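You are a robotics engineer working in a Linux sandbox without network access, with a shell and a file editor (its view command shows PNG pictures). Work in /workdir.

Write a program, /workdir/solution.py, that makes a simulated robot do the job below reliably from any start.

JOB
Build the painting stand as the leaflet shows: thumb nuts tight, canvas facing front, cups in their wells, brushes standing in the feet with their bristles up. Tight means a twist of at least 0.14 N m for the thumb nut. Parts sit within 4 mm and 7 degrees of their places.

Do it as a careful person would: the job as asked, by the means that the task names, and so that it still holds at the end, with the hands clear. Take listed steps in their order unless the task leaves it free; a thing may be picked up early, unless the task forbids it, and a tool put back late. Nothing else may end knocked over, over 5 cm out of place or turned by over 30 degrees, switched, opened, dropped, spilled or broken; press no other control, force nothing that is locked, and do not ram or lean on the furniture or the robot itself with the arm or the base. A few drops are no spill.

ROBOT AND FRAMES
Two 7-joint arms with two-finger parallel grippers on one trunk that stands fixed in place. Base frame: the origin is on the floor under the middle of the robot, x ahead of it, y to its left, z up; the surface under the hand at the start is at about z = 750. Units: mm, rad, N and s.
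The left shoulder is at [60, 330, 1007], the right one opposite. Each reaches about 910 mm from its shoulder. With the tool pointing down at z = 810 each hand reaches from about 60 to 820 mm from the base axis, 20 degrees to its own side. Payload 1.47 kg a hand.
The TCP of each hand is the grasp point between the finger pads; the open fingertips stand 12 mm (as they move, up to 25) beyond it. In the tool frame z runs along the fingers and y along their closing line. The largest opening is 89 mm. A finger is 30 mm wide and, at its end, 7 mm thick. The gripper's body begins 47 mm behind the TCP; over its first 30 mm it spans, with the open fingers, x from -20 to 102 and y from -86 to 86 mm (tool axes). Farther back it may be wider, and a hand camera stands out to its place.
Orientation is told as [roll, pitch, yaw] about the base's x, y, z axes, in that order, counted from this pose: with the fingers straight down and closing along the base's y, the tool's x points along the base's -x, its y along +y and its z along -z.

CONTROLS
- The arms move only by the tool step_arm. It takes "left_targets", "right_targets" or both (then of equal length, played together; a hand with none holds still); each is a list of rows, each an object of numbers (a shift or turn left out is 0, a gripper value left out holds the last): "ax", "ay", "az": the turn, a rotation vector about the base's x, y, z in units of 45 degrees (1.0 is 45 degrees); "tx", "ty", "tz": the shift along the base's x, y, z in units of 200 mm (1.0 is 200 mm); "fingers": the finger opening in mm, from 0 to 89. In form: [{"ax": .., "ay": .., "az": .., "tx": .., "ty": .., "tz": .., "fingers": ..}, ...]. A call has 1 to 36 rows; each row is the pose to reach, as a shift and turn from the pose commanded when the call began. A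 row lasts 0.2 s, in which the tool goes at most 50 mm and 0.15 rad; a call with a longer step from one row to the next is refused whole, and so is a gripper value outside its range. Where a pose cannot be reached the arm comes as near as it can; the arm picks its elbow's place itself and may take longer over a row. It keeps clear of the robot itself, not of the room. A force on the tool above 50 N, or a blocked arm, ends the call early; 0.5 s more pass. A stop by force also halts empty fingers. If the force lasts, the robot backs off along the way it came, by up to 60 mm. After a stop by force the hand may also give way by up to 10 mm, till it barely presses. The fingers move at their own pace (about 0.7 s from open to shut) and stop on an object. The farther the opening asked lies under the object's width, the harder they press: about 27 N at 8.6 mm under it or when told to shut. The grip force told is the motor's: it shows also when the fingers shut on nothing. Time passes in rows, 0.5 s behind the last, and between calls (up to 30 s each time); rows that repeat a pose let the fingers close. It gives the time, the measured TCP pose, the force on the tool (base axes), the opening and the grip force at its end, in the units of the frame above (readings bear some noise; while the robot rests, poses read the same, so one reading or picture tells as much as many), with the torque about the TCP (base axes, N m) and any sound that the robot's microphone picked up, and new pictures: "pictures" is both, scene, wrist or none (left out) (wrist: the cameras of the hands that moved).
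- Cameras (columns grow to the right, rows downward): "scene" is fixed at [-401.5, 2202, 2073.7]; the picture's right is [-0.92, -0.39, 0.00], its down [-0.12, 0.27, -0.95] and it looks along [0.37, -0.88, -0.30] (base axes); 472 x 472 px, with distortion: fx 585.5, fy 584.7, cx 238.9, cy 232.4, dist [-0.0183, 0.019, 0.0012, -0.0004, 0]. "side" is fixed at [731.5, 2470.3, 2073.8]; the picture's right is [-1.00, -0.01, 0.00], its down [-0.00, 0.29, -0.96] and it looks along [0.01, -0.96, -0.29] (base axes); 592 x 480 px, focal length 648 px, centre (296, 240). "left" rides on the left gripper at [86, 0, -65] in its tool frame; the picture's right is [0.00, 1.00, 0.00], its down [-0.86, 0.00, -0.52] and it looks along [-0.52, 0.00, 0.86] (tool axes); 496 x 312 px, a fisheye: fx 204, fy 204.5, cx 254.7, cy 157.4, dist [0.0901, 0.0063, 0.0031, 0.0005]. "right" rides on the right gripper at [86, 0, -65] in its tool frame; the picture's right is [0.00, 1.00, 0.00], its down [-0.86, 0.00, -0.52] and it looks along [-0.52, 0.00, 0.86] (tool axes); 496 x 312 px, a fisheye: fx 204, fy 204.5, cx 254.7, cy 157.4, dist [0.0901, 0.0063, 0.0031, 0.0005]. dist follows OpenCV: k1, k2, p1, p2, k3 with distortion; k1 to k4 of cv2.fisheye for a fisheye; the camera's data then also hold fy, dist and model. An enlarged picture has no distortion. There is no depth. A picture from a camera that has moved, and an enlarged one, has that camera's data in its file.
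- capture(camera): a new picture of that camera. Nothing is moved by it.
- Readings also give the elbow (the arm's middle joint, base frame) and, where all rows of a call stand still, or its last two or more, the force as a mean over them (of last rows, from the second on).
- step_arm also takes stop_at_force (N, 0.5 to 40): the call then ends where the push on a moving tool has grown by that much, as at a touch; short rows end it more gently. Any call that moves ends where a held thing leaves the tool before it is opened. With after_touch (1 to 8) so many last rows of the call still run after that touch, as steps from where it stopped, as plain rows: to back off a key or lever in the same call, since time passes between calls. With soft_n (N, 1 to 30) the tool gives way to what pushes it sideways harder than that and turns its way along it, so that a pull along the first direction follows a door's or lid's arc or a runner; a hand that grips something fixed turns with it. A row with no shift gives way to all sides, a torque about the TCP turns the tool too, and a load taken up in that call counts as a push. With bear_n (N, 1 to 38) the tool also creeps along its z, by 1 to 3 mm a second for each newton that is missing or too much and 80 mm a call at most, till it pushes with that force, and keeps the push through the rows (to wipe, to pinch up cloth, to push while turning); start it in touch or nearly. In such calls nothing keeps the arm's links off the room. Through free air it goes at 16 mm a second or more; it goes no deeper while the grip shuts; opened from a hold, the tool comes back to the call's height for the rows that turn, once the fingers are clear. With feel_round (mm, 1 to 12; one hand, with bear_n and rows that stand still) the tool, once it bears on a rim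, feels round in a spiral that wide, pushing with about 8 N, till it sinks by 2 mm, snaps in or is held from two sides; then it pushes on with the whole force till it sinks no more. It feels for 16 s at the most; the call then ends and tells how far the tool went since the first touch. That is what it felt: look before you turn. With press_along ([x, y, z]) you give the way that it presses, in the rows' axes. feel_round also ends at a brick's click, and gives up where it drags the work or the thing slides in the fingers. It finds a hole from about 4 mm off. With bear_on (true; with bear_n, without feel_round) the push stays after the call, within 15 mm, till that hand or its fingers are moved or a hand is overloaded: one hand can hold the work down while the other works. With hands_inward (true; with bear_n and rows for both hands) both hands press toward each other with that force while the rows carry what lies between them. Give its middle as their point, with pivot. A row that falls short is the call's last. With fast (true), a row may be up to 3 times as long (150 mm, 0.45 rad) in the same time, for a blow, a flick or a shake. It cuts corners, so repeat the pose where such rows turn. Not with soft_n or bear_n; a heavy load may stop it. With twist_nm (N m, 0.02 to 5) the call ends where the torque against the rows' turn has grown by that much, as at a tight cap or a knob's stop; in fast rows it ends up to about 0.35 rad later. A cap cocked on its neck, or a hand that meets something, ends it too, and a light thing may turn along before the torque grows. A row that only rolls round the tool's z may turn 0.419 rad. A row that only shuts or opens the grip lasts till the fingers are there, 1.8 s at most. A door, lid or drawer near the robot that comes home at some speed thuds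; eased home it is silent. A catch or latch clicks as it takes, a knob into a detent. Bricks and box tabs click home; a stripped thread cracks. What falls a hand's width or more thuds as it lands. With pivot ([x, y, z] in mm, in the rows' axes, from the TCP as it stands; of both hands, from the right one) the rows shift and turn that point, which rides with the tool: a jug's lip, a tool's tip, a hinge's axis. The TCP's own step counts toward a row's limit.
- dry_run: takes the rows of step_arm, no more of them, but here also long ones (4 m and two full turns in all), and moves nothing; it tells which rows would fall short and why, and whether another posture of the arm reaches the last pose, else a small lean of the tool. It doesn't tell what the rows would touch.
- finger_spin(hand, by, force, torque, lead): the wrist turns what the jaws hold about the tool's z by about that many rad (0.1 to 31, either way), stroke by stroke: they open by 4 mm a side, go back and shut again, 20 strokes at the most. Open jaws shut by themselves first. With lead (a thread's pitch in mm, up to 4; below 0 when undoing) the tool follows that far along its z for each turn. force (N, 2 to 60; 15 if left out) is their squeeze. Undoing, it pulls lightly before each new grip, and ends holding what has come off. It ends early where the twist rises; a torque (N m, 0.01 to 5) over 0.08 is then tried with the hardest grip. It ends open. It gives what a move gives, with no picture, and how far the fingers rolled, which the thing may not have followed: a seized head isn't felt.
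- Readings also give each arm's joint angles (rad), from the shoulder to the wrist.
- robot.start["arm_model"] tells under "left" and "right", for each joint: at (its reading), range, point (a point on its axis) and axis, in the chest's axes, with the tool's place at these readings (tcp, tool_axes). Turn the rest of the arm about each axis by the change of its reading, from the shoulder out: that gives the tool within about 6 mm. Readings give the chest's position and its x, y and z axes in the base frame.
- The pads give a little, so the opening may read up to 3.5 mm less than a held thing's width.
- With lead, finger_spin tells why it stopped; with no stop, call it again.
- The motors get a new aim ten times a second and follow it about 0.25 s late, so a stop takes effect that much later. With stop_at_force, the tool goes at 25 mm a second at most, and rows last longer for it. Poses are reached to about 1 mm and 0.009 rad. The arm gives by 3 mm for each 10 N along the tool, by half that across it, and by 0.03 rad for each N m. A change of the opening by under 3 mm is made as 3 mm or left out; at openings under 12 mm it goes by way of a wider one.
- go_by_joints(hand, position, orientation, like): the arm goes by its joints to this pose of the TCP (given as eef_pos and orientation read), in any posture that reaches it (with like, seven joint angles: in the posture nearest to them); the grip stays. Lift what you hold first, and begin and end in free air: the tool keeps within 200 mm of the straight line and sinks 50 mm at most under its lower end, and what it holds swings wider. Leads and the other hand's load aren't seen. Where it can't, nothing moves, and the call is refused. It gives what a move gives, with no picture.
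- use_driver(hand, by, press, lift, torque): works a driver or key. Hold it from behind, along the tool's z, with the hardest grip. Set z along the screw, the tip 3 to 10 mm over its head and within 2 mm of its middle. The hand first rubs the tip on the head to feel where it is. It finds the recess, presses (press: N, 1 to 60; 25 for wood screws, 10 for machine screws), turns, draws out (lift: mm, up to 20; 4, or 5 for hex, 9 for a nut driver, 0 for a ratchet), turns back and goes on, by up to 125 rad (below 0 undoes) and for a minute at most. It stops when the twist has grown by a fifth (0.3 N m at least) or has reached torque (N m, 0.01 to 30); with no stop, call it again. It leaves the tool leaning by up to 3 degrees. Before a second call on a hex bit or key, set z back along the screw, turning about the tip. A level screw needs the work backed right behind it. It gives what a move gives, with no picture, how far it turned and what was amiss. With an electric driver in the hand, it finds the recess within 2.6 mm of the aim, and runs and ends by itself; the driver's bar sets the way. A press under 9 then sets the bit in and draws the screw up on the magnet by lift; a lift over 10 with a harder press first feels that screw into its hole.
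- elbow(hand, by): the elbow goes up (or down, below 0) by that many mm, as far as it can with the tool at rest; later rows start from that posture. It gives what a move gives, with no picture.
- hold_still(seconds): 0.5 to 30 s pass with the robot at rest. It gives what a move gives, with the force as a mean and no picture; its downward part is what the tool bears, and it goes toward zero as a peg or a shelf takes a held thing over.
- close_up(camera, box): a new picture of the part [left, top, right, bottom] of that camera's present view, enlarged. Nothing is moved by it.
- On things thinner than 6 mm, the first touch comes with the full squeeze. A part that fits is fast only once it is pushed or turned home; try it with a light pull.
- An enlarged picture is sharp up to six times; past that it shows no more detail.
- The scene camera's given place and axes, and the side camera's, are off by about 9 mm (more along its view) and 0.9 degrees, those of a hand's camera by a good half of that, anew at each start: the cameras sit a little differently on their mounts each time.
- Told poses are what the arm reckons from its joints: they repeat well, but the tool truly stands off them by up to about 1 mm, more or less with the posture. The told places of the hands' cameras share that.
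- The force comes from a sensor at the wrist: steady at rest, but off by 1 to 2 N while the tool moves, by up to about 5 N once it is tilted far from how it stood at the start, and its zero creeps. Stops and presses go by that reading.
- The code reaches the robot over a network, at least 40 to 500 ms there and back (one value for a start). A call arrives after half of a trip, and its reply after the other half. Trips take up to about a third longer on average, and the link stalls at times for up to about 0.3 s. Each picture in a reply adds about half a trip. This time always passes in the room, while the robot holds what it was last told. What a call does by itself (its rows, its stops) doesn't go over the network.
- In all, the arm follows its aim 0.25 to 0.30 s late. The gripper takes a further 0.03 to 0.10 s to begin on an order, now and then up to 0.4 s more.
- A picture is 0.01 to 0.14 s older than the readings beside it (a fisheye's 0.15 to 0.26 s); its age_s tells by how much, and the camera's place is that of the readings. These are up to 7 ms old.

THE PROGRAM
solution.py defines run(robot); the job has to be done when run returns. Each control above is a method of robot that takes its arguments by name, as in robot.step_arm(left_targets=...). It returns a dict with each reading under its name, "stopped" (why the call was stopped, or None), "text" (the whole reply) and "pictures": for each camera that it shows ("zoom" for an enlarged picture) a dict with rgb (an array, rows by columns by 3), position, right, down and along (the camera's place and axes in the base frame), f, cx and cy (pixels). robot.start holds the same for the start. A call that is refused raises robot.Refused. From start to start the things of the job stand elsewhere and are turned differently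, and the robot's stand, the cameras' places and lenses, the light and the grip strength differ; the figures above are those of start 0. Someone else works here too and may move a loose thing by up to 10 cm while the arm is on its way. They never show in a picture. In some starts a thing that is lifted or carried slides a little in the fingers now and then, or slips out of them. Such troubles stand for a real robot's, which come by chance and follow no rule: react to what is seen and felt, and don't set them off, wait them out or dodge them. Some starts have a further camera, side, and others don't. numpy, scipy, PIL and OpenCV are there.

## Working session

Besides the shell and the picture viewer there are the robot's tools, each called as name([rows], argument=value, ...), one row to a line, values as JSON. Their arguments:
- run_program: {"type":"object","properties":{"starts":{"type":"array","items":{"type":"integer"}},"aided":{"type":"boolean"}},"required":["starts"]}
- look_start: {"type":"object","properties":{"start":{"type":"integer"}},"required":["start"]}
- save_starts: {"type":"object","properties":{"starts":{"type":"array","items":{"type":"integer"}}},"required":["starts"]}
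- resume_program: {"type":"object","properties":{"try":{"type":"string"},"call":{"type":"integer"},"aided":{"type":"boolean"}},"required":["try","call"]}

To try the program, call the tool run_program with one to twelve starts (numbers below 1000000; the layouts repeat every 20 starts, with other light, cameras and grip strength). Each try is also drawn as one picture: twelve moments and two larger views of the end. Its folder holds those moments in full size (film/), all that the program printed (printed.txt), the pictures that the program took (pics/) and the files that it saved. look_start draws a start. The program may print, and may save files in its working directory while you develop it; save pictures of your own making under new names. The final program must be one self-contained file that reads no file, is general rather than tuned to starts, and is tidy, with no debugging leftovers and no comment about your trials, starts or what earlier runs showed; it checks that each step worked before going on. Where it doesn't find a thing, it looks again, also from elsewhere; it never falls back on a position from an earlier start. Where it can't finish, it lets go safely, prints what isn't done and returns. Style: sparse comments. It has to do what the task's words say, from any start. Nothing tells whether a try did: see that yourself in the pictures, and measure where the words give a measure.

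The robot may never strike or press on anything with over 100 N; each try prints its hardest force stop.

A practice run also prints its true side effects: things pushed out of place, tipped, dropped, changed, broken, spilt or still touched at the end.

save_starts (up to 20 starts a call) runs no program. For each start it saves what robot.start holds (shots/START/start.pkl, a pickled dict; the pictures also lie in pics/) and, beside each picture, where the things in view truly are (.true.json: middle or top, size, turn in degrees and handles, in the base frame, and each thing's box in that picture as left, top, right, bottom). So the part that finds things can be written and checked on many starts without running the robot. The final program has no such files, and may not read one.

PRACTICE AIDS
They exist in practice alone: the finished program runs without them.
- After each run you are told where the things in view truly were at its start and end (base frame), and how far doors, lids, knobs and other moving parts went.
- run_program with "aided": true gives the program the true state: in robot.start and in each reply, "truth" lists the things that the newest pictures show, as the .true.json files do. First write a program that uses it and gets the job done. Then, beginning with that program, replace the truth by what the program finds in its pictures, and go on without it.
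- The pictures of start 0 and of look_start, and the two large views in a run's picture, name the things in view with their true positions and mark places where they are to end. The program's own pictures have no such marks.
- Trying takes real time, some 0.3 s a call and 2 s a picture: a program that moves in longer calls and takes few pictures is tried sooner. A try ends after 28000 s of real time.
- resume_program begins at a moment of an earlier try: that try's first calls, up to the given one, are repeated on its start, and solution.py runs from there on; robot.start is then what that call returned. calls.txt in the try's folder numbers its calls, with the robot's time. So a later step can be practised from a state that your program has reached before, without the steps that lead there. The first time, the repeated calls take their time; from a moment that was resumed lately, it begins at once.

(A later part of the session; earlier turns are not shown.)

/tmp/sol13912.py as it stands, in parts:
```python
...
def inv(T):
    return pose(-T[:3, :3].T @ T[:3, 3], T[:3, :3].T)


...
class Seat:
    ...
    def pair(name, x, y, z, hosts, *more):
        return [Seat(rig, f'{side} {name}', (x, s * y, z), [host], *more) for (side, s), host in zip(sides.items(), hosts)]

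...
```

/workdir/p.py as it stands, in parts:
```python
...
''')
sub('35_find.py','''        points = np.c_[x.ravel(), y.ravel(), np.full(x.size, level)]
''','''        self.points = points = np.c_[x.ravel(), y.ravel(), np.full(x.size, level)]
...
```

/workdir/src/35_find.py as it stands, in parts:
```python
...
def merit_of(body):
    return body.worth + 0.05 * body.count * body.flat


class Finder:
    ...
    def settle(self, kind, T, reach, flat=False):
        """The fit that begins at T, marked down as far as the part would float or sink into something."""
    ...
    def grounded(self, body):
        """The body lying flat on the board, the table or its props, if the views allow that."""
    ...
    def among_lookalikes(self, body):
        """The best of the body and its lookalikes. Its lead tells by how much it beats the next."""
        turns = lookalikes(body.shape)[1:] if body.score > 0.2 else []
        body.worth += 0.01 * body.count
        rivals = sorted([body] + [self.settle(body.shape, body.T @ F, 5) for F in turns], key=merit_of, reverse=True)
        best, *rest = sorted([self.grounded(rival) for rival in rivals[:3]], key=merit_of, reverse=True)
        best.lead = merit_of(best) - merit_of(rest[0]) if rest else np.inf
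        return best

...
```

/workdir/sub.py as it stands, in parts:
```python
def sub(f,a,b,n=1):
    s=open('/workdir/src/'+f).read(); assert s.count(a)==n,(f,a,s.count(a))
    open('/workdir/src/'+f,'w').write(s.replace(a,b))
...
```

```bash
cd /workdir && cat src/50_plan.py src/45_arm.py
```

```text
# ---------------------------------------------------------------- planning

LIFT, HOVER, GAPE, SLIT = 40.0, 20.0, 10.0, 4.5


class Part:
    """A part where it was last seen. It is sure if no other way of lying suits the pictures."""

    def __init__(self, kind, T):
        self.kind, self.T, self.lift = kind, T, LIFT
        self.built = self.flat = self.sure = self.inspected = False
        self.failed, self.home, self.hosts = [], None, []

    def found_at(self, body):
        self.T, self.flat, self.sure = body.T, body.flat, is_sure(body)

    @property
    def boxes(self):
        return self.kind.solid.at(self.T)

    @property
    def place(self):
        return self.T[:3, 3]


class Room:
    """All that one arm has to keep clear of. The other arm counts at the given postures."""

    def __init__(self, arm, without=(), postures=None):
        self.arm, other = arm, arm.other
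        self.things = Boxes.join([arm.rig.fixed, arm.rig.props]
                                 + [p.boxes for p in arm.rig.parts if p not in without and p is not arm.load])
        self.boxes, self.balls, self.radii = self.things, np.zeros((0, 3)), np.zeros(0)
        postures = [other.q] if postures is None else postures
        if len(postures):
            poses, balls = other.chain.spheres(np.array(postures))
            self.boxes += placed(other.boxes, poses)
            self.balls, self.radii = balls.reshape(-1, 3), np.tile(Chain.RADII, len(poses))

    def links(self, q):
        """How far the links stay from it all, per posture."""
        balls = self.arm.chain.spheres(q)[1][:, 4:]
        radii = Chain.RADII[4:]
        gap = (self.boxes.distance(balls.reshape(-1, 3)).min(1).reshape(len(balls), -1) - radii).min(1)
        mutual = norm(balls[:, :, None] - self.balls) - radii[:, None] - self.radii
        return np.minimum(gap, mutual.min((1, 2), initial=99) - 10)

    def gaps(self, q, body):
        """How far the links, and the boxes that ride on the tool, stay from it all and from the arm itself."""
        poses, balls = self.arm.chain.spheres(q)
        local = (balls[:, :11] - poses[:, None, :3, 3]) @ poses[:, :3, :3]
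        own = body.distance(local.reshape(-1, 3)).min(1).reshape(len(q), -1) - Chain.RADII[:11] + 10
        gap = np.minimum(np.minimum(self.links(q) - 5, own.min(1)), gaps_at(body, poses, self.boxes).min(1))
        if len(self.balls):
            local = (self.balls - poses[:, None, :3, 3]) @ poses[:, :3, :3]
            theirs = body.distance(local.reshape(-1, 3)).min(1).reshape(len(q), -1) - self.radii - 8
            gap = np.minimum(gap, theirs.min(1))
        return gap


def route(arm, goal, room, margin):
    """Postures that lead to the goal by straight moves of the joints, or None. Away from its ends it keeps the margin."""
    chain, body = arm.chain, arm.boxes
    ends = np.array([arm.q, goal])
    ends_at = chain.forward(ends)[0]
    end_gaps = room.gaps(ends, body)
    reach = norm(body.corners()).max()
    low = np.minimum(ends_at[:, :2, 3].min(0) - 30, arm.rig.middle[:2] - (150, 450))
    high = np.maximum(ends_at[:, :2, 3].max(0) + 30, arm.rig.middle[:2] + (150, 450))

    def clear(q):
        poses = chain.forward(q)[0]
        off = norm(poses[:, None, :3, 3] - ends_at[:, :3, 3])
        need = np.minimum((np.minimum(end_gaps - 1, 0.7 * end_gaps) + 0.15 * off).min(1), margin)
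        over_table = ((poses[:, :2, 3] > low) & (poses[:, :2, 3] < high)).all(1)
        return (room.gaps(q, body) > need) & (over_table | (arm.load is None))

    def passable(a, b):
        poses, balls = chain.spheres(np.linspace(a, b, 7))
        length = max(norm(np.diff(balls, axis=0)).sum(0).max(), norm(np.diff(poses[:, :3, 3], axis=0)).sum()
                     + reach * sum(norm(twist_between(A, B)[3:]) for A, B in zip(poses, poses[1:])))
        q = np.linspace(a, b, int(length / 14) + 3)[1:-1]
        return all(clear(part).all() for part in (q[2::5], q) if len(part))

    nodes, known = ends, {}
    random = np.random.default_rng(0)
    for scatter in (0, 0.15, 0.35, 0.7, None):
        cost = np.abs((nodes[:, None] - nodes) * (1, 1, 1, 1, 0.7, 0.7, 0.5)).max(2) + 0.25 * norm(nodes[:, None] - nodes) + 0.6
        for _ in range(250):
            for (i, j), good in known.items():
                if not good:
                    cost[i, j] = cost[j, i] = 0
            before = dijkstra(cost, indices=1, return_predecessors=True)[1]
            if before[0] < 0:
                break
            path = [0]
            while path[-1] != 1:
                path.append(before[path[-1]])
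            for edge in zip(path, path[1:]):
                if edge not in known:
                    known[edge] = passable(*nodes[list(edge)])
                if not known[edge]:
                    break
            else:
                return list(nodes[path[1:]])
        if scatter is None:
            return None
        q = np.r_[np.repeat(np.linspace(arm.q, goal, 5), 8, 0), np.repeat(ends, 12, 0)]
        q += scatter * random.normal(size=q.shape) * np.repeat((1, 0.3), (40, 24))[:, None]
        poses = chain.forward(q)[0]
        poses[:40, :3, 3] += np.tile([(0, 0, 40), (0, 0, 90), (0, 0, 160), (-30, 0, 240), (-70, 0, 40), (-90, 0, 140),
                                      (-30, 110 * arm.side, 60), (-60, 200 * arm.side, 150)], (5, 1))
        poses[40:, :3, 3] += random.normal(size=(24, 3)) * 35 + 30 * (Z - poses[40:, :3, 2])
        q = np.clip(chain.solve(poses, q, 8)[0], chain.low + 0.1, chain.high - 0.1)
        nodes = np.r_[nodes, q[clear(q)]]


def travel(arm, goal):
    room = Room(arm)
    path = route(arm, goal, room, 20) or route(arm, goal, room, 8)
    if path is None:
        raise NoWay(f'the {arm.name} arm finds no free way')
    for q in path:
        pieces = int(np.abs((q - arm.q) * (1, 1, 1, 1, 0.7, 0.7, 0.35)).max() / 1.0) + 1
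        for stop in np.linspace(arm.q, q, pieces + 1)[1:]:
            if why := arm.swing(stop):
                raise Trouble(f'the {arm.name} arm was stopped on its way: {why}')


def reachable(arm, poses, room, near):
    """For each pose the postures that keep the links clear, with their costs."""
    q, cost = arm.chain.postures(poses, near)
    found = np.isfinite(cost)
    if found.any():
        gap = room.links(q[found])
        cost[found] += np.where(gap > 12, np.maximum(40 - gap, 0) / 30, np.inf)
    return q, cost


def strides(q, near):
    return np.abs(q - near) @ (0.25, 0.25, 0.2, 0.2, 0.15, 0.15, 0.06)


def sphere_of_eyes(elevations, distances, step=22.5):
    return np.array([d * np.array([np.cos(e) * np.cos(a), np.cos(e) * np.sin(a), np.sin(e)])
                     for d in distances for e in np.array(elevations) * DEG for a in np.arange(0, 360, step) * DEG])


def vantages(arm, spot, eyes, costs, room, sights=None):
    """Postures, best first, that put the camera at one of the eyes and show the spot."""
    order = np.argsort(costs)[:70]
    poses, total = [], []
    for k in order[np.isfinite(costs[order])]:
        along = unit(spot - eyes[k])
        right = unit(cross(Z, along))
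        for roll in (0, 35, -35, 80, -80, 180):
            for dip in (0, -22):
                camera = np.c_[right, cross(along, right), along] @ turn(roll * DEG * Z) @ turn(dip * DEG * X)
                poses.append(pose(eyes[k], camera) @ inv(CAMERA))
                total.append(costs[k] + 0.002 * abs(roll) + 0.005 * abs(dip))
    if not poses:
        return
    poses, total = np.array(poses), np.array(total)
    total += 0.6 * angle(poses[:, :3, 2], -Z) ** 2
    body = hand_boxes(OPEN)
    found = []
    for batch in np.array_split(np.argsort(total), len(total) // 40 + 1):
        batch = batch[gaps_at(body, poses[batch], room.boxes).min(1) > 18]
        if sights is not None:
            batch = [k for k in batch if blind_boxes(OPEN).at(poses[k]).hides(sights, apply(poses[k], CAMERA[:3, 3])).mean() < 0.3]
        if len(batch):
            q, cost = reachable(arm, poses[batch], room, arm.q)
            cost += strides(q, arm.q)
            best = cost.argmin(1)
            q, cost = q[np.arange(len(q)), best], 0.5 * cost.min(1) + total[batch]
            found += [(c, p) for c, p, gap in zip(cost, q, room.gaps(q, body)) if np.isfinite(c) and gap > 12]
        if len(found) >= 16:
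            yield from (p for _, p in sorted(found, key=lambda f: f[0]))
            found = []
    yield from (p for _, p in sorted(found, key=lambda f: f[0]))


def in_sight(part, spots, radius, eyes, blind):
    """Per eye, how much of the part's edges near the spots is in view."""
    amounts = []
    for eye in eyes:
        P, _, out, weight, kind = part.kind.seen_from(apply(inv(part.T), eye), 600)
        P = apply(part.T, P + 0.3 * out)
        near = norm(P[:, None] - spots).min(1) < radius
        amounts.append((weight * np.where(kind == 1, 0.3, 1))[near][~blind.hides(P[near], eye)].sum())
    return np.array(amounts)


def grid_on(faces, axis, spacing, most):
    """Points in the middle plane of a pinch."""
    points = []
    for centre, half in zip(faces.centre, faces.half):
        counts = [1 if k == axis else int(min(2 * h / spacing, most)) // 2 * 2 + 1 for k, h in enumerate(half)]
        points += [centre + half * p for p in itertools.product(*[(2 * np.arange(n) + 1) / n - 1 for n in counts])]
    return np.array(points)


@functools.cache
def grasps_of(kind):
    """Tool poses in the part's frame, with widths, middles of the touch, and costs."""
    found = []
    for axis, faces in kind.pinches:
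        across, u, v = np.roll(np.eye(3), -axis, 0)
        width = 2 * faces.half[0, axis]
        patch, sites = grid_on(faces, axis, 1.5, 70), grid_on(faces, axis, 10, 24)
        patch = patch[::len(patch) // 1200 * 2 + 1]
        if len(sites) > 45:
            sites = grid_on(faces, axis, 18, 8)
        for t in np.arange(0, 360, 7.5 if len(sites) < 10 else 15) * DEG:
            along = np.cos(t) * u + np.sin(t) * v
            side = cross(across, along)
            offsets = [deep * along + wide * side for deep in (-6, -3, 0, 0.9, 1.5, 2.7, 6, 10, 14)
                       for wide in ((0, -6, 6, -11, 11) if width == 26 and kind.round else (0,))]
            tips = (sites[:, None] + offsets).reshape(-1, 3)
            depth, aside = (tips @ along)[:, None] - patch @ along, (tips @ side)[:, None] - patch @ side
            touch = (depth > 0) & (depth < 30) & (np.abs(aside) < 15)
            count = touch.sum(1) + 1e-9
            middle = touch @ patch / count[:, None]
            lever = np.sqrt(np.maximum(touch @ norm(patch) ** 2 / count - norm(middle) ** 2, 0.01))
            bite, lopsided = (touch * depth).sum(1) / count, np.abs((touch * aside).sum(1)) / count
            cost = 4 / lever + 3 / (bite + 0.01) + (lopsided / 11) ** 2
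            good = (count > 2) & (bite > 1.3)
            for k in np.nonzero(good & (cost < cost[good].min(initial=9) + 2))[0]:
                found += [(pose(tips[k] - tip_of(width) * along, np.c_[cross(s * across, along), s * across, along]),
                           width, middle[k], cost[k] + 0.5 * kind.weight * norm(middle[k]) / lever[k]) for s in (1, -1)]
    poses, widths, middles, costs = (np.array(c) for c in zip(*found))
    free = gaps_at(PALM, poses, kind.solid, 8).min(1) > 6
    for width in np.unique(widths):
        free[widths == width] &= gaps_at(finger_boxes(width + 6)[:4], poses[widths == width], kind.solid, 3).min(1) > 1.7
    return poses[free], widths[free], middles[free], costs[free]


def hand_costs(poses, widths, boxes, gape=GAPE):
    """What it costs to have the open hand this close to the boxes; endless where it would touch."""
    costs = np.zeros(len(poses))
    for width in np.unique(widths):
        which = np.nonzero(widths == width)[0]
        body = hand_boxes(width, gape)
        for some, least, fine in ((slice(0, 2), 1.2, 4.0), (slice(2, 4), 1.5, 5.0), (slice(4, None), 4.0, 14.0)):
            which = which[np.isfinite(costs[which])]
            gap = gaps_at(body[some], poses[which], boxes, fine).min(1, initial=fine)
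            costs[which] += np.where(gap > least, ((fine - gap) / (fine - least)) ** 2, np.inf)
    return costs


def leaning(frames, grasps):
    """Per pose of the part and per grasp, what the hand's lean costs."""
    tilt = np.arccos(np.clip(-frames[:, 2, :3] @ grasps[:, :3, 2].T, -1, 1))
    roll = np.abs(frames[:, 2, :3] @ grasps[:, :3, 1].T)
    return np.where((tilt < 91 * DEG) & (roll < 0.98), 0.7 * tilt ** 2 + 4 * roll ** 2 + 3 * (roll > 0.75), np.inf)


class Plan:
    """How one arm takes a part and brings it to a goal that it nears from above by the stroke.
    The open fingers are wider than the part by the gape.
    With a giver, the other arm's plan, it takes the part from that arm."""

    def __init__(self, arm, part, start, grasp, width, goal, stroke, gape=GAPE):
        self.arm, self.part, self.start, self.grasp = arm, part, start, grasp
        self.width, self.goal, self.stroke, self.gape = width, goal, stroke, gape
        self.pick = self.pick_way = self.put = self.put_way = self.cost = self.giver = None

    @property
    def shut(self):
        return max(self.width - 9, 0)

    def can_pick(self, room):
        at = self.start @ self.grasp
        self.pick_way = self.way_out(room, self.start, self.part.lift, self.gape)
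        if self.pick_way is not None:
            self.pick = posture_for(room, [pose(self.pick_way) @ at, at, raised(at, self.part.lift)], self.arm.q)
        return self.pick is not None

    def can_put(self, room, near):
        at = self.goal @ self.grasp
        self.put, self.put_way = None, self.way_out(room, self.goal, self.stroke + HOVER, GAPE)
        if self.put_way is not None:
            hover = pose(self.goal[:3, :3] @ self.part.kind.aside) @ raised(at, self.stroke + HOVER)
            self.put = posture_for(room, [hover, raised(at, self.stroke), at, pose(self.put_way) @ at], near)
        return self.put is not None

    def way_out(self, room, T, rise, gape):
        """A shift that takes the open hand clear of the part at T, if the hand can also rise with it from there."""
        at = T @ self.grasp
        sweep = np.array([at] + between(at, raised(at, rise), 15))
        if not np.isfinite(hand_costs(sweep, np.full(len(sweep), self.width), room.things, gape)).all():
            return None
        back = -at[:3, 2]
        shifts = [45 * unit(w) for w in (back, back + Z, Z, back * (1, 1, 0) + 0.3 * Z, back * (1, 1, 0) + 1e-3 * Z)]
        poses = np.array([pose(s * shift) @ at for shift in shifts for s in (0.2, 0.45, 0.7, 1)])
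        gaps = gaps_at(hand_boxes(self.width + gape), poses, room.things + self.part.kind.solid.at(T), 10)
        gaps = gaps.min(1).reshape(len(shifts), -1)
        good = np.nonzero((gaps.min(1) > 1.6) & (gaps[:, -1] > 5.5))[0]
        return shifts[good[np.argmax(gaps[good, -1] - 0.3 * good)]] if len(good) else None


def best_plan(rig, part, goal, stroke=0.0, spots=np.zeros((1, 3)), gape=GAPE):
    """The best plan to bring the part to the goal, which is a seat if it has a stroke; or None."""
    kind = part.kind
    grasps, widths, middles, base = grasps_of(kind)
    turns = np.array(kind.turns)
    rooms = [Room(arm, [part], []) for arm in rig.arms]
    things = rooms[0].things
    ends = [part.T @ turns, goal @ turns]
    costs = [leaning(frames, grasps) for frames in ends]
    if stroke:
        held = turns[:, None] @ grasps
        ways = (spots.mean(0) - (held @ CAMERA)[..., :3, 3])[..., None, :] @ (held @ CAMERA)[..., :3, :3]
        unseen = np.abs(np.arctan2(ways[..., 0, 1], ways[..., 0, 2])) > 38 * DEG
        costs[1] += kind.fancy(held, middles @ turns[:, :3, :3].transpose(0, 2, 1)) + 1.5 * unseen
    tilt_bound = base + costs[0].min(0) + costs[1].min(0)
    for frames, cost, lifts, wide in zip(ends, costs, ((0,), np.linspace(0, stroke, int(stroke / 45) + 2)), (gape, GAPE)):
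        for lift in lifts:
            hopeful = base + costs[0].min(0) + costs[1].min(0) < min(tilt_bound.min() + 12, 99)
            i, g = np.nonzero(np.isfinite(cost) & hopeful)
            near = things[things.distance(frames[:, :3, 3]).min(0) < 330]
            cost[i, g] += hand_costs(raised(frames[i] @ grasps[g], lift), widths[g], near, wide) * (0.3 if lift else 1)
            cost[:, ~hopeful] = np.inf
    bound = base + costs[0].min(0) + costs[1].min(0)
    options = []
    for arm, room in zip(rig.arms, rooms):
        totals = []
        for frames, cost in zip(ends, costs):
            i, g = np.nonzero(np.isfinite(cost + bound))
            total = np.full(cost.shape, np.inf)
            if len(i):
                order = np.argsort(cost[i, g] + bound[g])
                i, g = i[order], g[order]
                poses = frames[i] @ grasps[g]
                keys = np.c_[poses[:, :3, 1:3].reshape(-1, 6) / 0.3, poses[:, :3, 3] / 90].round()
                _, first, group = np.unique(keys, axis=0, return_index=True, return_inverse=True)
                ease = np.full(len(first), np.inf)
                tried = np.argsort(first)[:110]
                ease[tried] = reachable(arm, poses[first[tried]], room, arm.q)[1].min(1)
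                total[i, g] = cost[i, g] + 0.6 * ease[group.ravel()]
                if stroke and frames is ends[1]:
                    total[i, g] += 2 * np.maximum(arm.side * poses[:, 1, 2] + 0.3, 0)
                for who, T in part.failed:
                    total[i, g] += 1.5 * (who is arm) * ((poses[:, :3, :3] * T[:3, :3]).sum((1, 2)) > 2.8)
            totals.append(total)
        for _ in range(3):
            i, j = totals[0].argmin(0), totals[1].argmin(0)
            total = base + totals[0].min(0) + totals[1].min(0)
            options += [(total[g], room, g, i[g], j[g]) for g in np.argsort(total)[:250] if np.isfinite(total[g])]
            totals[1][j, np.arange(len(j))] = np.inf
    tries = 0
    for cost, room, g, i, j in sorted(options, key=lambda o: o[0])[:700]:
        plan = Plan(room.arm, part, ends[0][i] @ inv(turns[j]), turns[j] @ grasps[g], widths[g], goal, stroke, gape)
        if plan.can_pick(room) and plan.can_put(room, plan.pick):
            plan.cost = cost
            return plan
        tries += plan.pick_way is not None
        if tries > 120:
            break
    return None


def posture_for(room, poses, near):
    """The best posture at the first pose from which rows can follow all the others."""
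    arm = room.arm
    q, cost = reachable(arm, poses[0][None], room, near)
    q, cost = q[np.isfinite(cost)], cost[np.isfinite(cost)]
    if not len(q):
        return None
    path, good = arm.chain.follow(through(poses), q)
    good &= room.links(path.reshape(-1, 7)).reshape(len(q), -1).min(1) > 8
    cost = cost + strides(q, near) + 0.5 * arm.chain.strain(path).max(1)
    return q[np.where(good, cost, np.inf).argmin()] if good.any() else None


class Trouble(Exception):
    """A step did not work out; the message says how."""


class NoWay(Trouble):
    pass


def row_for(A, B, fingers=None):
    twist = twist_between(A, B)
    row = dict(zip(('tx', 'ty', 'tz', 'ax', 'ay', 'az'), np.r_[twist[:3] / 200, twist[3:] / (45 * DEG)].tolist()))
    return row if fingers is None else row | {'fingers': float(np.clip(fingers, 0, OPEN))}


class Arm:
    """One arm: its last readings, the pose that it was last told, and what it holds."""

    def __init__(self, rig, name, start):
        self.rig, self.name = rig, name
        self.side = 1 if name == 'left' else -1
        self.chain = Chain(start['arm_model'][name], pose(start['chest position'], np.array(start['chest axes']).T))
        self.eye, self.lens = Eye(), start['pictures'][name]
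        self.load = self.hold = self.station = None
        self.read(start)
        self.aim = self.T.copy()

    def read(self, reply):
        def get(key):
            return np.array(reply[f'{self.name}_{key}'], float)
        self.T = pose(get('eef_pos'), Rotation.from_euler('xyz', get('orientation')).as_matrix() @ TOOL_DOWN)
        self.q, self.width = get('joint angles'), float(get('width'))
        self.force, self.torque = get('wrist_force'), get('ft_torque')
        if self.load:
            self.load.T = self.T @ self.hold

    @property
    def other(self):
        return self.rig.arms[1 - self.rig.arms.index(self)]

    @property
    def boxes(self):
        return hand_boxes(self.width) + (self.load.kind.solid.at(self.hold) if self.load else Boxes())

    def ask(self, control, **arguments):
        robot = self.rig.robot
        try:
            return getattr(robot, control)(**arguments)
        except robot.Refused as refusal:
            raise Trouble(f'{control} was refused: {refusal}') from None

    def call(self, control, **arguments):
        reply = self.ask(control, **arguments)
        for arm in self.rig.arms:
            arm.read(reply)
        self.station = None
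        return reply

    def rows(self, poses, fingers=None, **options):
        """Plays the poses; gives why that was stopped, or None."""
        poses = through([self.aim, *poses], 45)
        for first in range(0, len(poses), 36):
            piece = poses[first:first + 36]
            rows = [row_for(self.aim, T, fingers) for T in piece]
            reply = self.call('step_arm', **{f'{self.name}_targets': rows}, **options)
            if reply['stopped']:
                self.aim = self.T.copy()
                return reply['stopped']
            self.aim = raised(piece[-1], (self.T[2, 3] - piece[-1][2, 3]) * ('bear_n' in options))
        return None

    def move(self, T, step=30.0, **options):
        return self.rows(between(self.aim, T, step), **options)

    def shift(self, T, **options):
        """A fine move to T that also makes up for much of the arm's present miss."""
        return self.move(nudged(T, np.repeat((0.5, 1), 3) * twist_between(self.T, self.aim)), **options)

    def grip(self, opening):
        self.rows([self.aim], fingers=opening)

    def rest(self, seconds=0.5):
        self.call('hold_still', seconds=seconds)

    def swing(self, q):
        T = self.chain.forward(q)[0][0]
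        angles = Rotation.from_matrix(T[:3, :3] @ TOOL_DOWN).as_euler('xyz')
        try:
            reply = self.call('go_by_joints', hand=self.name, position=T[:3, 3].tolist(), orientation=angles.tolist(),
                              like=q.tolist())
        except Trouble:
            if np.abs(q - self.q).max() > 0.35:
                return self.swing((q + self.q) / 2) or self.swing(q)
            return self.move(T, 20)
        self.aim = self.T.copy() if reply['stopped'] else T
        return reply['stopped']

    def view(self, picture):
        if self.station is None:
            self.station = Station(self.eye, camera_pose(picture), blind_boxes(self.width).at(self.T))
        return View(picture, self.station)

    def whole_view(self):
        self.rest()
        return self.view(self.ask('capture', camera=self.name)['pictures'][self.name])

    def zoom(self, middle, half):
        size = np.array(self.lens['rgb'].shape[1::-1])
        half = np.clip(half, size[0] / 12, size[1] / 2)
        middle = np.clip(middle, half, size - half)
        box = np.r_[middle - half, middle + half].round().astype(int).tolist()
        return self.view(self.ask('close_up', camera=self.name, box=box)['pictures']['zoom'])

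    def close_ups(self, *groups):
        """A close-up of each group of points that is in view."""
        if self.station is None:
            self.rest()
        whole, views = View(self.lens, Station(self.eye, self.T @ CAMERA, Boxes())), []
        for points in groups:
            uv = whole.project(points)
            uv = uv[whole.inside(uv, -20)]
            if len(uv):
                views.append(self.zoom((uv.min(0) + uv.max(0)) / 2, np.ptp(uv, axis=0).max() / 2 + 4))
        return views
```

```bash
cd /workdir && cat src/15_kinds.py src/30_fit.py; cat t_k3.py t_all.sh dev.py
```

```text
def rotations(axis, count, flip=None):
    turns = [spin(axis * 2 * np.pi * k / count) for k in range(count)]
    return turns + ([T @ spin(flip * np.pi) for T in turns] if flip is not None else [])


class Kind(Shape):
    """A part of the kit. Its frame lies as the stand's does once it is built in:
    x to the back, y to the left, z up."""

    def __init__(self, name, paint, grams, turns=(np.eye(4),), rests=(Z,), step=2.5):
        super().__init__(paint, step)
        self.name, self.weight, self.turns, self.rests = name, grams / 102, list(turns), rests
        self.pinches, self.props = [], Boxes()
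        self.round = len(self.turns) >= 12
        self.handle, self.upright, self.play = np.zeros(3), 0.0, (0.3, 0.3, 0.3, 0.003, 0.003, 0.005)
        self.heart, self.aside, self.perch = np.zeros(3), np.zeros(3), 0.0

    def fancy(self, grasps, middles):
        """What speaks against these grasps for building it in."""
        coaxial = (1 + grasps[..., 2, 2]) * 50 + norm(grasps[..., :2, 3])
        return norm(middles - self.handle) / 35 + self.upright * coaxial

    def way(self, T):
        """The level direction in which it is longest at this pose."""
        return unit(T[:3, np.argmax((self.high - self.low) * norm(T[:2, :3].T))] * (1, 1, 0))

    def props_at(self, T):
        way = self.way(T)
        return self.props.at(pose(T[:3, 3], np.c_[way, cross(Z, way), Z]))

    def pinch(self, axis, *faces):
        """The fingers may close along this axis on these spans."""
        self.pinches.append((axis, Boxes.spans(*faces)))
        return self

    def bar(self, x, y, z, *axes):
        for axis in axes:
            self.pinch(axis, (x, y, z))
        return self.slab(x, y, z)

    def disc(self, radius, low, high):
        for a in (0, 30 * DEG, 60 * DEG):
            self.solid += Boxes([(0, 0, (low + high) / 2)], [(radius, 0.27 * radius, (high - low) / 2)]).at(spin(a * Z))
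            self.solid += Boxes([(0, 0, (low + high) / 2)], [(0.27 * radius, radius, (high - low) / 2)]).at(spin(a * Z))
        for a in (0, 45 * DEG):
            self.opaque += Boxes([(0, 0, (low + high) / 2)], [(0.7 * radius, 0.7 * radius, (high - low) / 2 - 0.1)]).at(spin(a * Z))
        return self


POST_Y, FOOT_Y, WELL_Y, BRUSH_X, BEAM_TOP, SHOULDER, GROOVE = 66.0, 100.0, 102.0, -64.0, 32.0, 89.0, -1.0


def kit():
    both = (-1, 1)
    beam = Kind('beam', 'beech', 200)
    a, b = FOOT_Y - 9.3, FOOT_Y + 9.3
    beam.prism([(-120, 0), (120, 0), (120, 32), (b, 32), (b, 12), (a, 12), (a, 32), (-a, 32), (-a, 12), (-b, 12),
                (-b, 32), (-120, 32)], 0, -24, 24)
    beam.fill(*[((-24, 24), y, (0, 32)) for y in ((-a, a), (b, 120), (-120, -b))], ((-24, 24), (-120, 120), (0, 12)))
    beam.slot(0, 0, (8.5, 20.5), (32, 1))

    post = Kind('post', 'beech', 22, rotations(Z, 4), (X,)).bar((-6, 6), (-6, 6), (-111, SHOULDER), 0)
    post.tube(SHOULDER, 111, 3, painted=False).ring(0, 0, 3, (111, 1), hole=False, count=12)
    post.solid += Boxes.spans(((-3, 3), (-3, 3), (SHOULDER, 111)))
    post.opaque += Boxes.spans(((-2.1, 2.1), (-2.1, 2.1), (SHOULDER, 110.8)))

    foot = Kind('foot', 'beech', 42, rests=(Z, Y, X))
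    foot.prism([(-13, -80), (13, -80), (13, 80), (-13, 80), (-13, 24.4), (-0.7, 24.4), (-0.7, -24.4), (-13, -24.4)],
               1, -9, 9).ring(BRUSH_X, 0, 3.8, (13, 1))
    legs = [(x, (-9, 9), (-13, 13)) for x in ((-80, -24.4), (24.4, 80))]
    bridge = ((-24.4, 24.4), (-9, 9), (-0.7, 13))
    foot.fill(bridge, *legs).pinch(1, bridge, *legs).pinch(2, legs[0]).pinch(2, legs[1])

    block = Kind('block', 'walnut', 18, rotations(Z, 4, X), step=2.0).bar((-16, 16), (-16, 16), (-15, 15), 0, 2)
    block.slot(0, 0, (12.8, 12.8), (15, 1), (-15, -1))

    faces = ((7, 1), (-7, -1))
    ledge = Kind('ledge', 'beech', 100, rests=(Z, X)).bar((-27.5, 27.5), (-124, 124), (-7, 7), 0, 2)
    ledge.pinch(0, ((-27.5, -20), (-50, 50), (GROOVE + 1, 7)))
    ledge.solid = Boxes.spans(((-27.5, 27.5), (-124, 124), (-7, GROOVE)), ((-27.5, -20), (-76, 76), (-7, 7)),
                              ((-3, 27.5), (-76, 76), (-7, 7)), *[((-27.5, 27.5), (s * 76, s * 124), (-7, 7)) for s in both])
    ledge.slot(5.5, 0, (9.1, 21.1), *faces).slot(-11.5, 0, (17, 152), (7, 1))
    clamp = Kind('clamp', 'cherry', 70, rests=(Z, X)).bar((-24.5, 24.5), (-84, 84), (-7, 7), 0, 2)
    clamp.slot(12.5, 0, (9, 21), *faces).slot(-4.5, 0, (17, 152), (-7, -1))
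    rail = Kind('rail', 'beech', 30, rotations(Z, 2, X), (Z, X)).bar((-12, 12), (-84, 84), (-6, 6), 0, 2)
    rail.slot(0, 0, (9, 21), (6, 1), (-6, -1))
    for side in both:
        beam.slot(0, side * POST_Y, (12.1, 12.1), (32, 1))
        ledge.slot(5.5, side * POST_Y, (12.6, 12.6), *faces).ring(-0.5, side * WELL_Y, 15.4, (7, 1), count=32)
        clamp.slot(12.5, side * POST_Y, (12.6, 12.6), *faces)
        rail.ring(0, side * POST_Y, 3.6, (6, 1), (-6, -1))

    canvas = Kind('canvas', 'linen', 60, rests=(Z, X, Y), step=4).bar((-8, 8), (-75, 75), (-50, 50), 0)
    mast = Kind('mast', 'cherry', 25, rotations(Z, 2, X), (X, Y)).bar((-4, 4), (-10, 10), (-120, 120), 0, 1)

    washer = Kind('washer', 'steel', 8, rotations(Z, 24, X), step=1.5).disc(10, -2, 2)
    washer.ring(0, 0, 10, (2, 1), (-2, -1), hole=False, depth=4, count=32).ring(0, 0, 3.6, (2, 1), (-2, -1))
    washer.pinch(0, ((-10, 10), (-1, 1), (-2, 2)))

    nut = Kind('nut', 'brass', 45, rotations(Z, 12), (Z, X), 1.5).disc(13, -2, 7.5).disc(7.2, -7.5, -2)
    nut.prism([(13.5 * np.cos(t), 13.5 * np.sin(t)) for t in (np.arange(12) + 0.5) * 30 * DEG], 2, -2, 7.5, False)
    nut.ring(0, 0, 3.2, (7.5, 1), (-7.5, -1)).ring(0, 0, 7.2, (-7.5, -1), hole=False, depth=5)
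    nut.tube(-2, 7.5, 13.2).tube(-7.5, -2, 7.2)
    nut.pinch(0, ((-13, 13), (-3, 3), (-2, 7.5))).pinch(0, ((-7.2, 7.2), (-3, 3), (-7.5, -2)))

    cup = Kind('cup', 'steel', 10, rotations(Z, 24), (Z, X), 2.0).disc(15, -14, 14).tube(-12.6, 14, 15)
    cup.ring(0, 0, 13.6, (-14, -1), count=32).ring(0, 0, 14.7, (14, 1), count=48).band(14, 15).band(-12.6, 15, -1)
    cup.pinch(0, ((-15, 15), (-1, 1), (-14, 14))).pinch(2, ((-10, 10), (-10, 10), (-14, 14)))

    brush = Kind('brush', 'red', 6, rotations(Z, 24), (X,)).fill(((-3.6, 3.6), (-3.6, 3.6), (-65, 65)))
    brush.opaque = Boxes.spans(((-2.4, 2.4), (-2.4, 2.4), (-64, 48)))
    brush.tube(-63, 24.7, 3.5).band(24.7, 3.5).tube(24.7, 46.7, 3.5, 2.8, False).tube(54, 63, 2.6, 0.5, False)
    brush.ring(0, 0, 3.2, (-65, -1), hole=False, count=10).pinch(0, ((-3.6, 3.6), (-1, 1), (-65, 26)))
    beam.play, post.play = (1.2, 1.2, 1.0, 0.003, 0.003, 0.003), (0.2, 0.2, 0.3, 0.0015, 0.0015, 0.006)
    canvas.play = brush.play = (0.8, 0.8, 0.4, 0.005, 0.015, 0.01)
    block.play = nut.play = washer.play = (0.4, 0.4, 0.4, 0.01, 0.01, 0.05)
    post.handle, brush.handle, nut.upright = -45 * Z, -15 * Z, 10.0
    canvas.props = Boxes.spans(*[((-41, 41), (s * 8.5, s * 15), (-50, -37)) for s in both])
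    post.props = mast.props = Boxes.spans(*[((s * 64, s * 75), (-21, 21), (-13, -5)) for s in both])
    brush.props = Boxes.spans(*[((s * 25, s * 35), (-9.5, 9.5), (-10, 3)) for s in both])
    washer.props = Boxes.spans(((-4, 4), (-4, 4), (-9, -2)))
    post.heart, brush.heart, canvas.aside = -11 * Z, -18 * Z, -16 * X
    post.perch = mast.perch = washer.perch = brush.perch = 7.0
    return {k.name: k.done() for k in (beam, post, foot, block, ledge, canvas, clamp, rail, mast, washer, nut, cup, brush)}


KIT = kit()
STOCK = [KIT[name] for name in ('ledge', 'clamp', 'canvas', 'mast', 'post', 'post', 'foot', 'foot', 'rail', 'block',
                                'block', 'brush', 'brush', 'nut', 'nut', 'cup', 'cup', 'washer', 'washer')]


# ---------------------------------------------------------------- pictures and fitting

class Eye:
    """A hand camera: how it sits on its mount and how it tints."""

    def __init__(self):
        self.mount = np.eye(4)
        self.tint = np.zeros(2)


class Station:
    """One resting pose of a camera; sway is how far it stands off the told place."""

    def __init__(self, eye, told, blind):
        self.eye, self.told, self.blind = eye, told, blind
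        self.sway, self.firm = np.zeros(6), False

    @property
    def T(self):
        return nudged(self.told @ self.eye.mount, self.sway)


def camera_pose(picture):
    u, _, v = np.linalg.svd(np.c_[picture['right'], picture['down'], picture['along']])
    return pose(picture['position'], u @ v)


class View:
    def __init__(self, picture, station):
        self.station = station
        self.rgb = picture['rgb']
        self.f = np.array([picture['f'], picture.get('fy', picture['f'])])
        self.centre = np.array([picture['cx'], picture['cy']]) - 0.5
        self.bend = picture['dist'] if picture.get('model') == 'fisheye' else None

    def pixels(self, local):
        if self.bend is None:
            return self.centre + self.f * local[:, :2] / np.maximum(local[:, 2:], 1e-3)
        r = norm(local[:, :2]) + 1e-9
        t = np.arctan2(r, local[:, 2])
        t = t * np.polyval(np.r_[self.bend[::-1], 1], t * t)
        return self.centre + self.f * local[:, :2] * (t / r)[:, None]

    def project(self, points):
        return self.pixels(apply(inv(self.station.T), np.atleast_2d(points)))

    def inside(self, uv, margin=3):
        h, w = self.rgb.shape[:2]
        ok = (uv[:, 0] > margin) & (uv[:, 0] < w - 1 - margin) & (uv[:, 1] > margin) & (uv[:, 1] < h - 1 - margin)
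        return ok if self.bend is None else ok & (norm(uv - self.centre) < 238)

    def sample(self, uv):
        uv = uv.astype(np.float32)
        return cv2.remap(self.rgb.astype(np.float32), uv[..., 0], uv[..., 1], cv2.INTER_LINEAR,
                         borderMode=cv2.BORDER_REPLICATE)


class Body:
    """A shape at a pose, tied to places in the room or on other bodies: sigma holds mm along and rad about
    the given axes. The colour of a shaded one counts less."""

    def __init__(self, shape, T, sigma, axes=None, shaded=False):
        self.shape, self.T, self.ties, self.shaded = shape, T.copy(), [(None, T.copy())], shaded
        frame = np.kron(np.eye(2), np.eye(3) if axes is None else axes)
        self.info = frame @ np.diag(1 / np.square(np.array(sigma, float))) @ frame.T
        self.score = self.worth = self.count = self.lead = 0.0
        self.flat, self.traces = False, []

    def credit(self, share):
        self.score += share
        self.worth += share * self.count


class Trace:
    """The edges of one body in one view, and the steps in the picture that lie near them."""

    def __init__(self, body, view, blind, reach):
        self.body, self.view = body, view
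        eye = view.station.T[:3, 3]
        P, tangent, out, weight, kind = body.shape.seen_from(apply(inv(body.T), eye), view.f[0])
        world, R = apply(body.T, P), body.T[:3, :3]
        uv = view.project(world)
        along = (view.project(world + 0.1 * tangent @ R.T) - uv) * 10
        scale = view.f[0] / norm(world - eye)
        keep = view.inside(uv, 4) & (norm(along) > 0.2 * scale)
        keep[keep] = ~blind.hides(world[keep] + 0.3 * out[keep] @ R.T, eye)
        self.P, self.weight, self.kind = P[keep], weight[keep], kind[keep]
        if not keep.any():
            return
        self.uv, along, self.scale = uv[keep], unit(along[keep]), scale[keep]
        self.normal = along[:, ::-1] * (1, -1)
        outward = view.project(world[keep] + 0.1 * out[keep] @ R.T) - self.uv
        self.normal[(outward * self.normal).sum(1) < 0] *= -1
        self.find_steps(along, int(np.clip(reach * np.median(self.scale), 3, 45)) + 4)

    def find_steps(self, along, reach):
        s = np.arange(-reach, reach + 1.0)
        line = self.uv[:, None] + s[None, :, None] * self.normal[:, None]
        wide = np.clip(0.3 * np.median(self.scale), 0.7, 2.0)
        strip = self.view.sample(np.concatenate([line + k * wide * along[:, None] for k in (-1, 0, 1)]))
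        strip = cv2.GaussianBlur(strip.reshape(3, *line.shape[:2], 3).mean(0), (5, 1), 0.8)
        step = np.zeros_like(strip)
        step[:, 1:-1] = strip[:, 2:] - strip[:, :-2]
        grey = step.mean(2, keepdims=True)
        power = np.sqrt(grey[..., 0] ** 2 + 2 * ((step - grey) ** 2).sum(2)) / (strip.mean(2) + 50)
        paint, tint = self.body.shape.paint, self.view.station.eye.tint
        inner = np.roll(likeness(strip, paint, tint, 1 + self.body.shaded), 3, 1)
        outer = np.roll(likeness(strip, paint, tint), -3, 1)
        kind = self.kind[:, None]
        suits = np.where(kind == 0, (0.1 + 0.9 * inner) * (1 - 0.6 * outer),
                         np.where(kind == 1, 0.1 + 0.5 * np.minimum(inner, outer),
                                  np.where(kind == 2, 0.1 + 0.9 * inner, 0.7)))
        a, b, c = np.roll(power, 1, 1), power, np.roll(power, -1, 1)
        merit = np.where((b > a) & (b >= c), b * b / (b * b + 0.06 ** 2) * suits, 0)
        merit[:, :3] = merit[:, -3:] = 0
        best = np.argsort(-merit, 1)[:, :4]
        self.merit = np.take_along_axis(merit, best, 1)
        self.offset = np.take_along_axis(s + 0.5 * (a - c) / np.minimum(a - 2 * b + c, -1e-9), best, 1)
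        self.offset[self.merit == 0] = 1e3

    def misses(self):
        """How far each step lies from the edge as it now projects, and that edge's gradient."""
        C = self.view.station.T
        world = apply(self.body.T, self.P)
        local = apply(inv(C), world)
        at = (self.view.pixels(local) * self.normal).sum(1)
        slope = np.stack([(self.view.pixels(local + 0.01 * e) * self.normal).sum(1) - at for e in (X, Y, Z)], 1)
        miss = self.offset - (at - (self.uv * self.normal).sum(1))[:, None]
        return miss, 100 * slope @ C[:3, :3].T, world


def springs(item, sway):
    """What keeps a body, a station or a camera in place: (body or None, stiffness, stretch, lever on that body)."""
    if isinstance(item, Station):
        yield None, np.diag((1e4 if item.firm else 1) / np.square(np.repeat(sway, 3))), item.sway, None
    elif isinstance(item, Eye):
        yield None, np.diag(1 / np.square(np.repeat((6, 0.012), 3))), twist_between(np.eye(4), item.mount), None
    else:
        for host, place in item.ties:
            frame = host.T if host else np.eye(4)
            yield host, item.info, twist_between(frame @ place, item.T), frame[:3, :3] @ place[:3, 3]


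def fit(bodies, views, blind=Boxes(), reach=4.0, sway=None, mounts=False):
    """Moves the bodies (and, if asked, the cameras) till their edges lie on those in the views."""
    stations = list({id(v.station): v.station for v in views}.values())
    free = list(bodies) + (stations if sway else []) + (list({s.eye: 0 for s in stations}) if mounts else [])
    slot = {id(item): slice(6 * i, 6 * i + 6) for i, item in enumerate(free)}
    stages = [reach]
    while stages[-1] > 0.6:
        stages.append(stages[-1] / 2.5)
    for stage in stages + [0.0]:
        traces = []
        for body in bodies:
            others = Boxes.join([blind] + [b.shape.opaque.at(b.T) for b in bodies if b is not body])
            traces += [Trace(body, v, others + v.station.blind, stage) for v in views]
        traces = [t for t in traces if len(t.P)]
        for share in (0.6, 0.4, 0.25):
            H, g = np.zeros((6 * len(free),) * 2), np.zeros(6 * len(free))
            for item in free:
                for host, info, off, lever in springs(item, sway):
                    J = np.zeros((6, len(g)))
                    J[:, slot[id(item)]] = np.eye(6)
                    if host:
                        J[:, slot[id(host)]] = np.kron([[0, 1], [0, 0]], np.cross(np.eye(3), lever)) - np.eye(6)
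                    H += J.T @ info @ J
                    g -= J.T @ info @ off
            for t in traces:
                miss, slope, world = t.misses()
                sigma = np.maximum(share * stage * t.scale, 0.9)[:, None]
                odds = t.merit * np.exp(-0.5 * np.minimum((miss / sigma) ** 2, 60))
                total = odds.sum(1) + 1e-12
                wanted = (odds * miss).sum(1) / total
                weight = t.weight * total / (total + 0.12) / (1 + (sigma[:, 0] / 1.5) ** 2)
                C = t.view.station.T
                # The last column stands for blur and rounding, which make a thing look a little fat or thin.
                J = np.c_[np.zeros((len(world), len(g))), t.kind != 1]
                J[:, slot[id(t.body)]] = np.c_[slope, cross(world - t.body.T[:3, 3], slope)]
                moved = -np.c_[slope, cross(world - C[:3, 3], slope)]
                if sway:
                    J[:, slot[id(t.view.station)]] = moved
                if mounts:
                    J[:, slot[id(t.view.station.eye)]] = moved @ np.kron(np.eye(2), t.view.station.told[:3, :3])
                N, pull = J.T @ (J * weight[:, None]), J.T @ (weight * wanted)
                fat = N[:-1, -1] / (N[-1, -1] + 1)
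                H += N[:-1, :-1] - np.outer(fat, N[-1, :-1])
                g += pull[:-1] - fat * pull[-1]
            change = np.linalg.solve(H, g)
            for item in free:
                k = slot[id(item)]
                if isinstance(item, Body):
                    item.T = nudged(item.T, change[k])
                elif isinstance(item, Station):
                    item.sway = item.sway + change[k]
                else:
                    item.mount = nudged(item.mount, change[k])
    for body in bodies:
        rate(body, [t for t in traces if t.body is body])
    return traces


def rate(body, traces):
    """score: the share of its edges that the pictures bear out; worth: by how much those outweigh the rest."""
    body.score = body.worth = body.count = 0.0
    if traces:
        met = np.concatenate([np.minimum(2.5 * (t.merit * (np.abs(t.misses()[0]) < np.maximum(1.3, 0.25 * t.scale)[:, None]))
                                         .max(1), 1) for t in traces])
        kind, weight = np.concatenate([t.kind for t in traces]), np.concatenate([t.weight for t in traces])
        weight = weight * np.where(kind == 1, 0.25, 1)
        body.count = weight.sum()
        body.score = (met * weight).sum() / (body.count + 3)
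        body.worth = ((met - 0.55) * weight).sum()
exec(open('/workdir/off.py').read())
for f in sys.argv[1:]:
    rig,part,views=dev.load(f)
    others=Boxes.join(p.kind.opaque.at(p.T) for p in rig.parts if p is not part)
    b=Finder(rig,views,others,True).best_pose(part.kind,part.T,True)
    print(f[5:-12],part.kind.name,b.T[:3,3],b.T[2,:3],b.T[:3,2],'%.2f/%.2f'%(b.score,min(b.lead/(b.count+1),9)),b.flat)
(python3 t_rec.py 0 1 2 3 4 5 6 7 8 9 > /tmp/a.txt 2>&1 & python3 t_rec.py 10 11 12 13 14 15 16 17 18 19 > /tmp/b.txt 2>&1; wait); cat /tmp/a.txt /tmp/b.txt
import pickle, time, os
from PIL import Image
np.set_printoptions(precision=2, suppress=True, linewidth=200)
class Dev:
    verbose = 0
    K = (1, 1, 1, 1e3, 1e3, 1e3)
    def __init__(s):
        s.calls = 0; s.clock = 0; s.n = 0; s.t0 = time.time(); s.file = 'log.txt'; s.text = ''
    def log(s, *a, level=0):
        if level > s.verbose: return
        t = ' '.join(('%.2f' % x if isinstance(x, float) else str(x)) for x in a)
        t = '[%d %.0fs c%.0f] %s' % (s.calls, s.clock, time.process_time(), t)
        if s.file is None: print(t)
        else: open(s.file, 'a').write(t + '\n')
    def plan(s, plan):
        if plan: s.log('plan', plan.part.kind.name, plan.arm.name, 'HAND' if plan.giver else 'direct' if plan.stroke else 'DETOUR', 'cost', float(plan.cost), 'tip', apply(plan.grasp, tip_of(plan.width) * Z).round(), 'w', float(plan.width), 'pick z', (plan.start @ plan.grasp)[:3, 2], 'put z', (plan.goal @ plan.grasp)[:3, 2], 'x', (plan.goal @ plan.grasp)[:3, 0], 'up', plan.start[2, :3], plan.goal[2, :3])
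    def wrap(s, robot):
        class R:
            start, Refused = robot.start, robot.Refused
            def __getattr__(r, name):
                def f(**k):
                    s.calls += 1
                    try: reply = getattr(robot, name)(**k)
                    except robot.Refused as e:
                        s.log('REFUSED', name, e, {a: np.round(b, 2).tolist() for a, b in k.items() if a in ('position', 'orientation', 'like')}); raise
                    s.clock = reply.get('clock', s.clock); s.text = reply.get('text', '')
                    opts = {a: b for a, b in k.items() if not a.endswith('targets') and a not in ('like',)}
                    if s.file: open('texts.txt', 'a').write('#%d %s %s\n%s\n' % (s.calls, name, opts, s.text if name not in ('capture', 'close_up') else ''))
                    return reply
                return f
        return R()
    def draw(s, name, traces, views, cols=4):
        ims = []
        for v in views:
            im = np.ascontiguousarray(v.rgb).copy()
            for t in traces:
                if t.view is v:
                    m = t.misses()[0]; ok = ((np.abs(m) < np.maximum(1.3, .25 * t.scale)[:, None]) * t.merit).max(1) > 0.15
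                    for (x, y), o in zip(v.project(apply(t.body.T, t.P)), ok):
                        cv2.circle(im, (int(x * 16), int(y * 16)), 16, (0, 255, 0) if o else (255, 0, 255), -1, cv2.LINE_AA, 4)
            ims.append(im[::-1, ::-1])
        if not ims: return
        cols = min(cols, len(ims)); h = max(i.shape[0] for i in ims)
        M = np.zeros((-(-len(ims) // cols) * h, cols * 496, 3), np.uint8)
        for k, i in enumerate(ims): M[k // cols * h:k // cols * h + i.shape[0], k % cols * 496:k % cols * 496 + i.shape[1]] = i
        Image.fromarray(M).save('d%04d_%s.jpg' % (s.calls, name), quality=88)
    def keep(s, name, thing):
        class P(pickle.Pickler):
            def persistent_id(p, o):
                if isinstance(o, Kind): return ('kind', o.name)
                if isinstance(o, np.ndarray) and o.dtype == np.uint8 and o.ndim == 3: return ('jpg', cv2.imencode('.jpg', o[..., ::-1], [1, 97, cv2.IMWRITE_JPEG_SAMPLING_FACTOR, cv2.IMWRITE_JPEG_SAMPLING_FACTOR_444])[1].tobytes())
                if isinstance(o, Trace): return ('none', '')
                if type(o).__name__ == 'R': return ('robot', '')
                if isinstance(o, type) and globals().get(o.__name__) is o: return ('class', o.__name__)
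        if s.file: P(open('k%04d_%s.pkl' % (s.calls, name), 'wb')).dump(thing)
    def load(s, path, robot=None):
        class U(pickle.Unpickler):
            def persistent_load(u, p): return None if p[0] == 'none' else np.ascontiguousarray(cv2.imdecode(np.frombuffer(p[1], np.uint8), 1)[..., ::-1]) if p[0] == 'jpg' else KIT[p[1]] if p[0] == 'kind' else globals()[p[1]] if p[0] == 'class' else robot
        return U(open(path, 'rb')).load()
dev = Dev()
Rig.sheet = None; Rig.pushes = []; Plan.gape = GAPE; Rig.bed = property(lambda s: s.__dict__.get('bed') or s.hiding[slice(0, 6)], lambda s, v: s.__dict__.update(bed=v)); Plan.giver = None

ATTEMPTS = 8
_build = build
def build(seats):
    seats = list(seats)
    while True:
        try: return _build(seats)
        except Trouble as t:
            dev.log('STOPPED', t)
            bad = [next(s for s in seats if s.part is None)]
            for s in seats:
                if any(h in bad for h in s.hosts): bad.append(s)
            seats = [s for s in seats if s not in bad]
```

```bash
cd /workdir && F="runs/026_start18/k0423_inspect.pkl runs/026_start18/k0415_inspect.pkl runs/026_start2/k0413_inspect.pkl runs/026_start2/k0430_inspect.pkl runs/026_start3/k0347_inspect.pkl runs/026_start6/k0283_inspect.pkl"; python3 build.py >/dev/null; python3 t_k3.py $F
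cat > e.py <<'EOF'
from sub import *
sub('35_find.py', '''        body.worth += 0.01 * body.count
        rivals = sorted([body] + [self.settle(body.shape, body.T @ F, 5) for F in turns], key=merit_of, reverse=True)
        best, *rest = sorted([self.grounded(rival) for rival in rivals[:3]], key=merit_of, reverse=True)
''', '''        rivals = [self.settle(body.shape, body.T @ F, 5) for F in turns]
        for rival, F in sorted(zip(rivals, turns), key=lambda pair: merit_of(pair[0]))[-1:]:
            if merit_of(rival) > merit_of(body):
                body = max(body, self.settle(body.shape, rival.T @ inv(F), 5), key=merit_of)
        body.worth += 0.01 * body.count
        rivals = sorted([body] + rivals, key=merit_of, reverse=True)
        best, *rest = sorted([self.grounded(rival) for rival in rivals[:3]], key=merit_of, reverse=True)
''')
EOF
PYTHONPATH=. python3 e.py; python3 build.py >/dev/null; python3 t_k3.py $F; cat off.py
```

```text
026_start18/k0423 post [ 591.83 -122.3   755.7 ] [ 0. -1. -0.] [-0.08  1.   -0.  ] 0.88/0.57 True
026_start18/k0415 post [ 593.64 -144.39  755.71] [-0.  1.  0.] [ 0.08 -1.    0.  ] 0.91/0.06 True
026_start2/k0413 post [721.57 273.54 755.58] [ 1. -0.  0.] [0.02 1.   0.  ] 0.56/0.27 True
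026_start2/k0430 post [720.05 236.03 755.58] [ 1. -0.  0.] [-0.02 -1.    0.  ] 0.53/0.03 True
026_start3/k0347 post [673.14 140.12 755.69] [1.   0.05 0.  ] [0. 1. 0.] 0.96/0.06 False
026_start6/k0283 post [571.35  87.62 756.02] [1. 0. 0.] [-0.01  1.    0.  ] 0.88/0.01 True
026_start18/k0423 post [ 593.59 -144.26  755.7 ] [0. 1. 0.] [ 0.08 -1.    0.  ] 0.93/0.06 True
026_start18/k0415 post [ 593.64 -144.39  755.71] [-0.  1.  0.] [ 0.08 -1.    0.  ] 0.90/0.06 True
026_start2/k0413 post [721.11 251.49 755.58] [1. 0. 0.] [-0.02 -1.    0.  ] 0.56/0.01 True
026_start2/k0430 post [720.05 236.03 755.58] [ 1. -0.  0.] [-0.02 -1.    0.  ] 0.53/0.03 True
026_start3/k0347 post [673.14 140.12 755.69] [1.   0.05 0.  ] [0. 1. 0.] 0.96/0.03 False
026_start6/k0283 post [571.35  87.62 756.02] [1. 0. 0.] [-0.01  1.    0.  ] 0.88/0.01 True
import os,sys,types,json,glob
os.environ['OMP_NUM_THREADS']=os.environ['OPENBLAS_NUM_THREADS']='1'
os.system('python3 /workdir/build.py "" /tmp/sol%d.py'%os.getpid());exec(compile(open('/tmp/sol%d.py'%os.getpid()).read(),'/tmp/sol%d.py'%os.getpid(),'exec'))
dev.file=None
K=(1,1,1,1e3,1e3,1e3)
NAMES={'canvas clamp':'clamp','canvas ledge':'ledge','cross foot':'foot','head rail':'rail','height block':'block','middle mast':'mast','oil dipper cup':'cup','short detail brush':'brush','small landscape canvas':'canvas','thick washer':'washer','upright post':'post'}
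def truth(i):
    seen={}
    for f in glob.glob(f'/workdir/shots/{i%20}/pics/*.true.json'):
        for t in json.load(open(f))['things']: seen[(NAMES.get(t['name'],t['name']),tuple(t['centre']))]=t
    out=[(n,np.array(c,float)) for n,c in seen]
    b=[c for n,c in out if n=='ledge'][0]+(33,-295,-7)
    return out+[('beam',b),('brush',b+(-111,0,10))]
def offline(i): return Rig(types.SimpleNamespace(start=pickle.load(open(f'/workdir/shots/{i}/start.pkl','rb'))))
```

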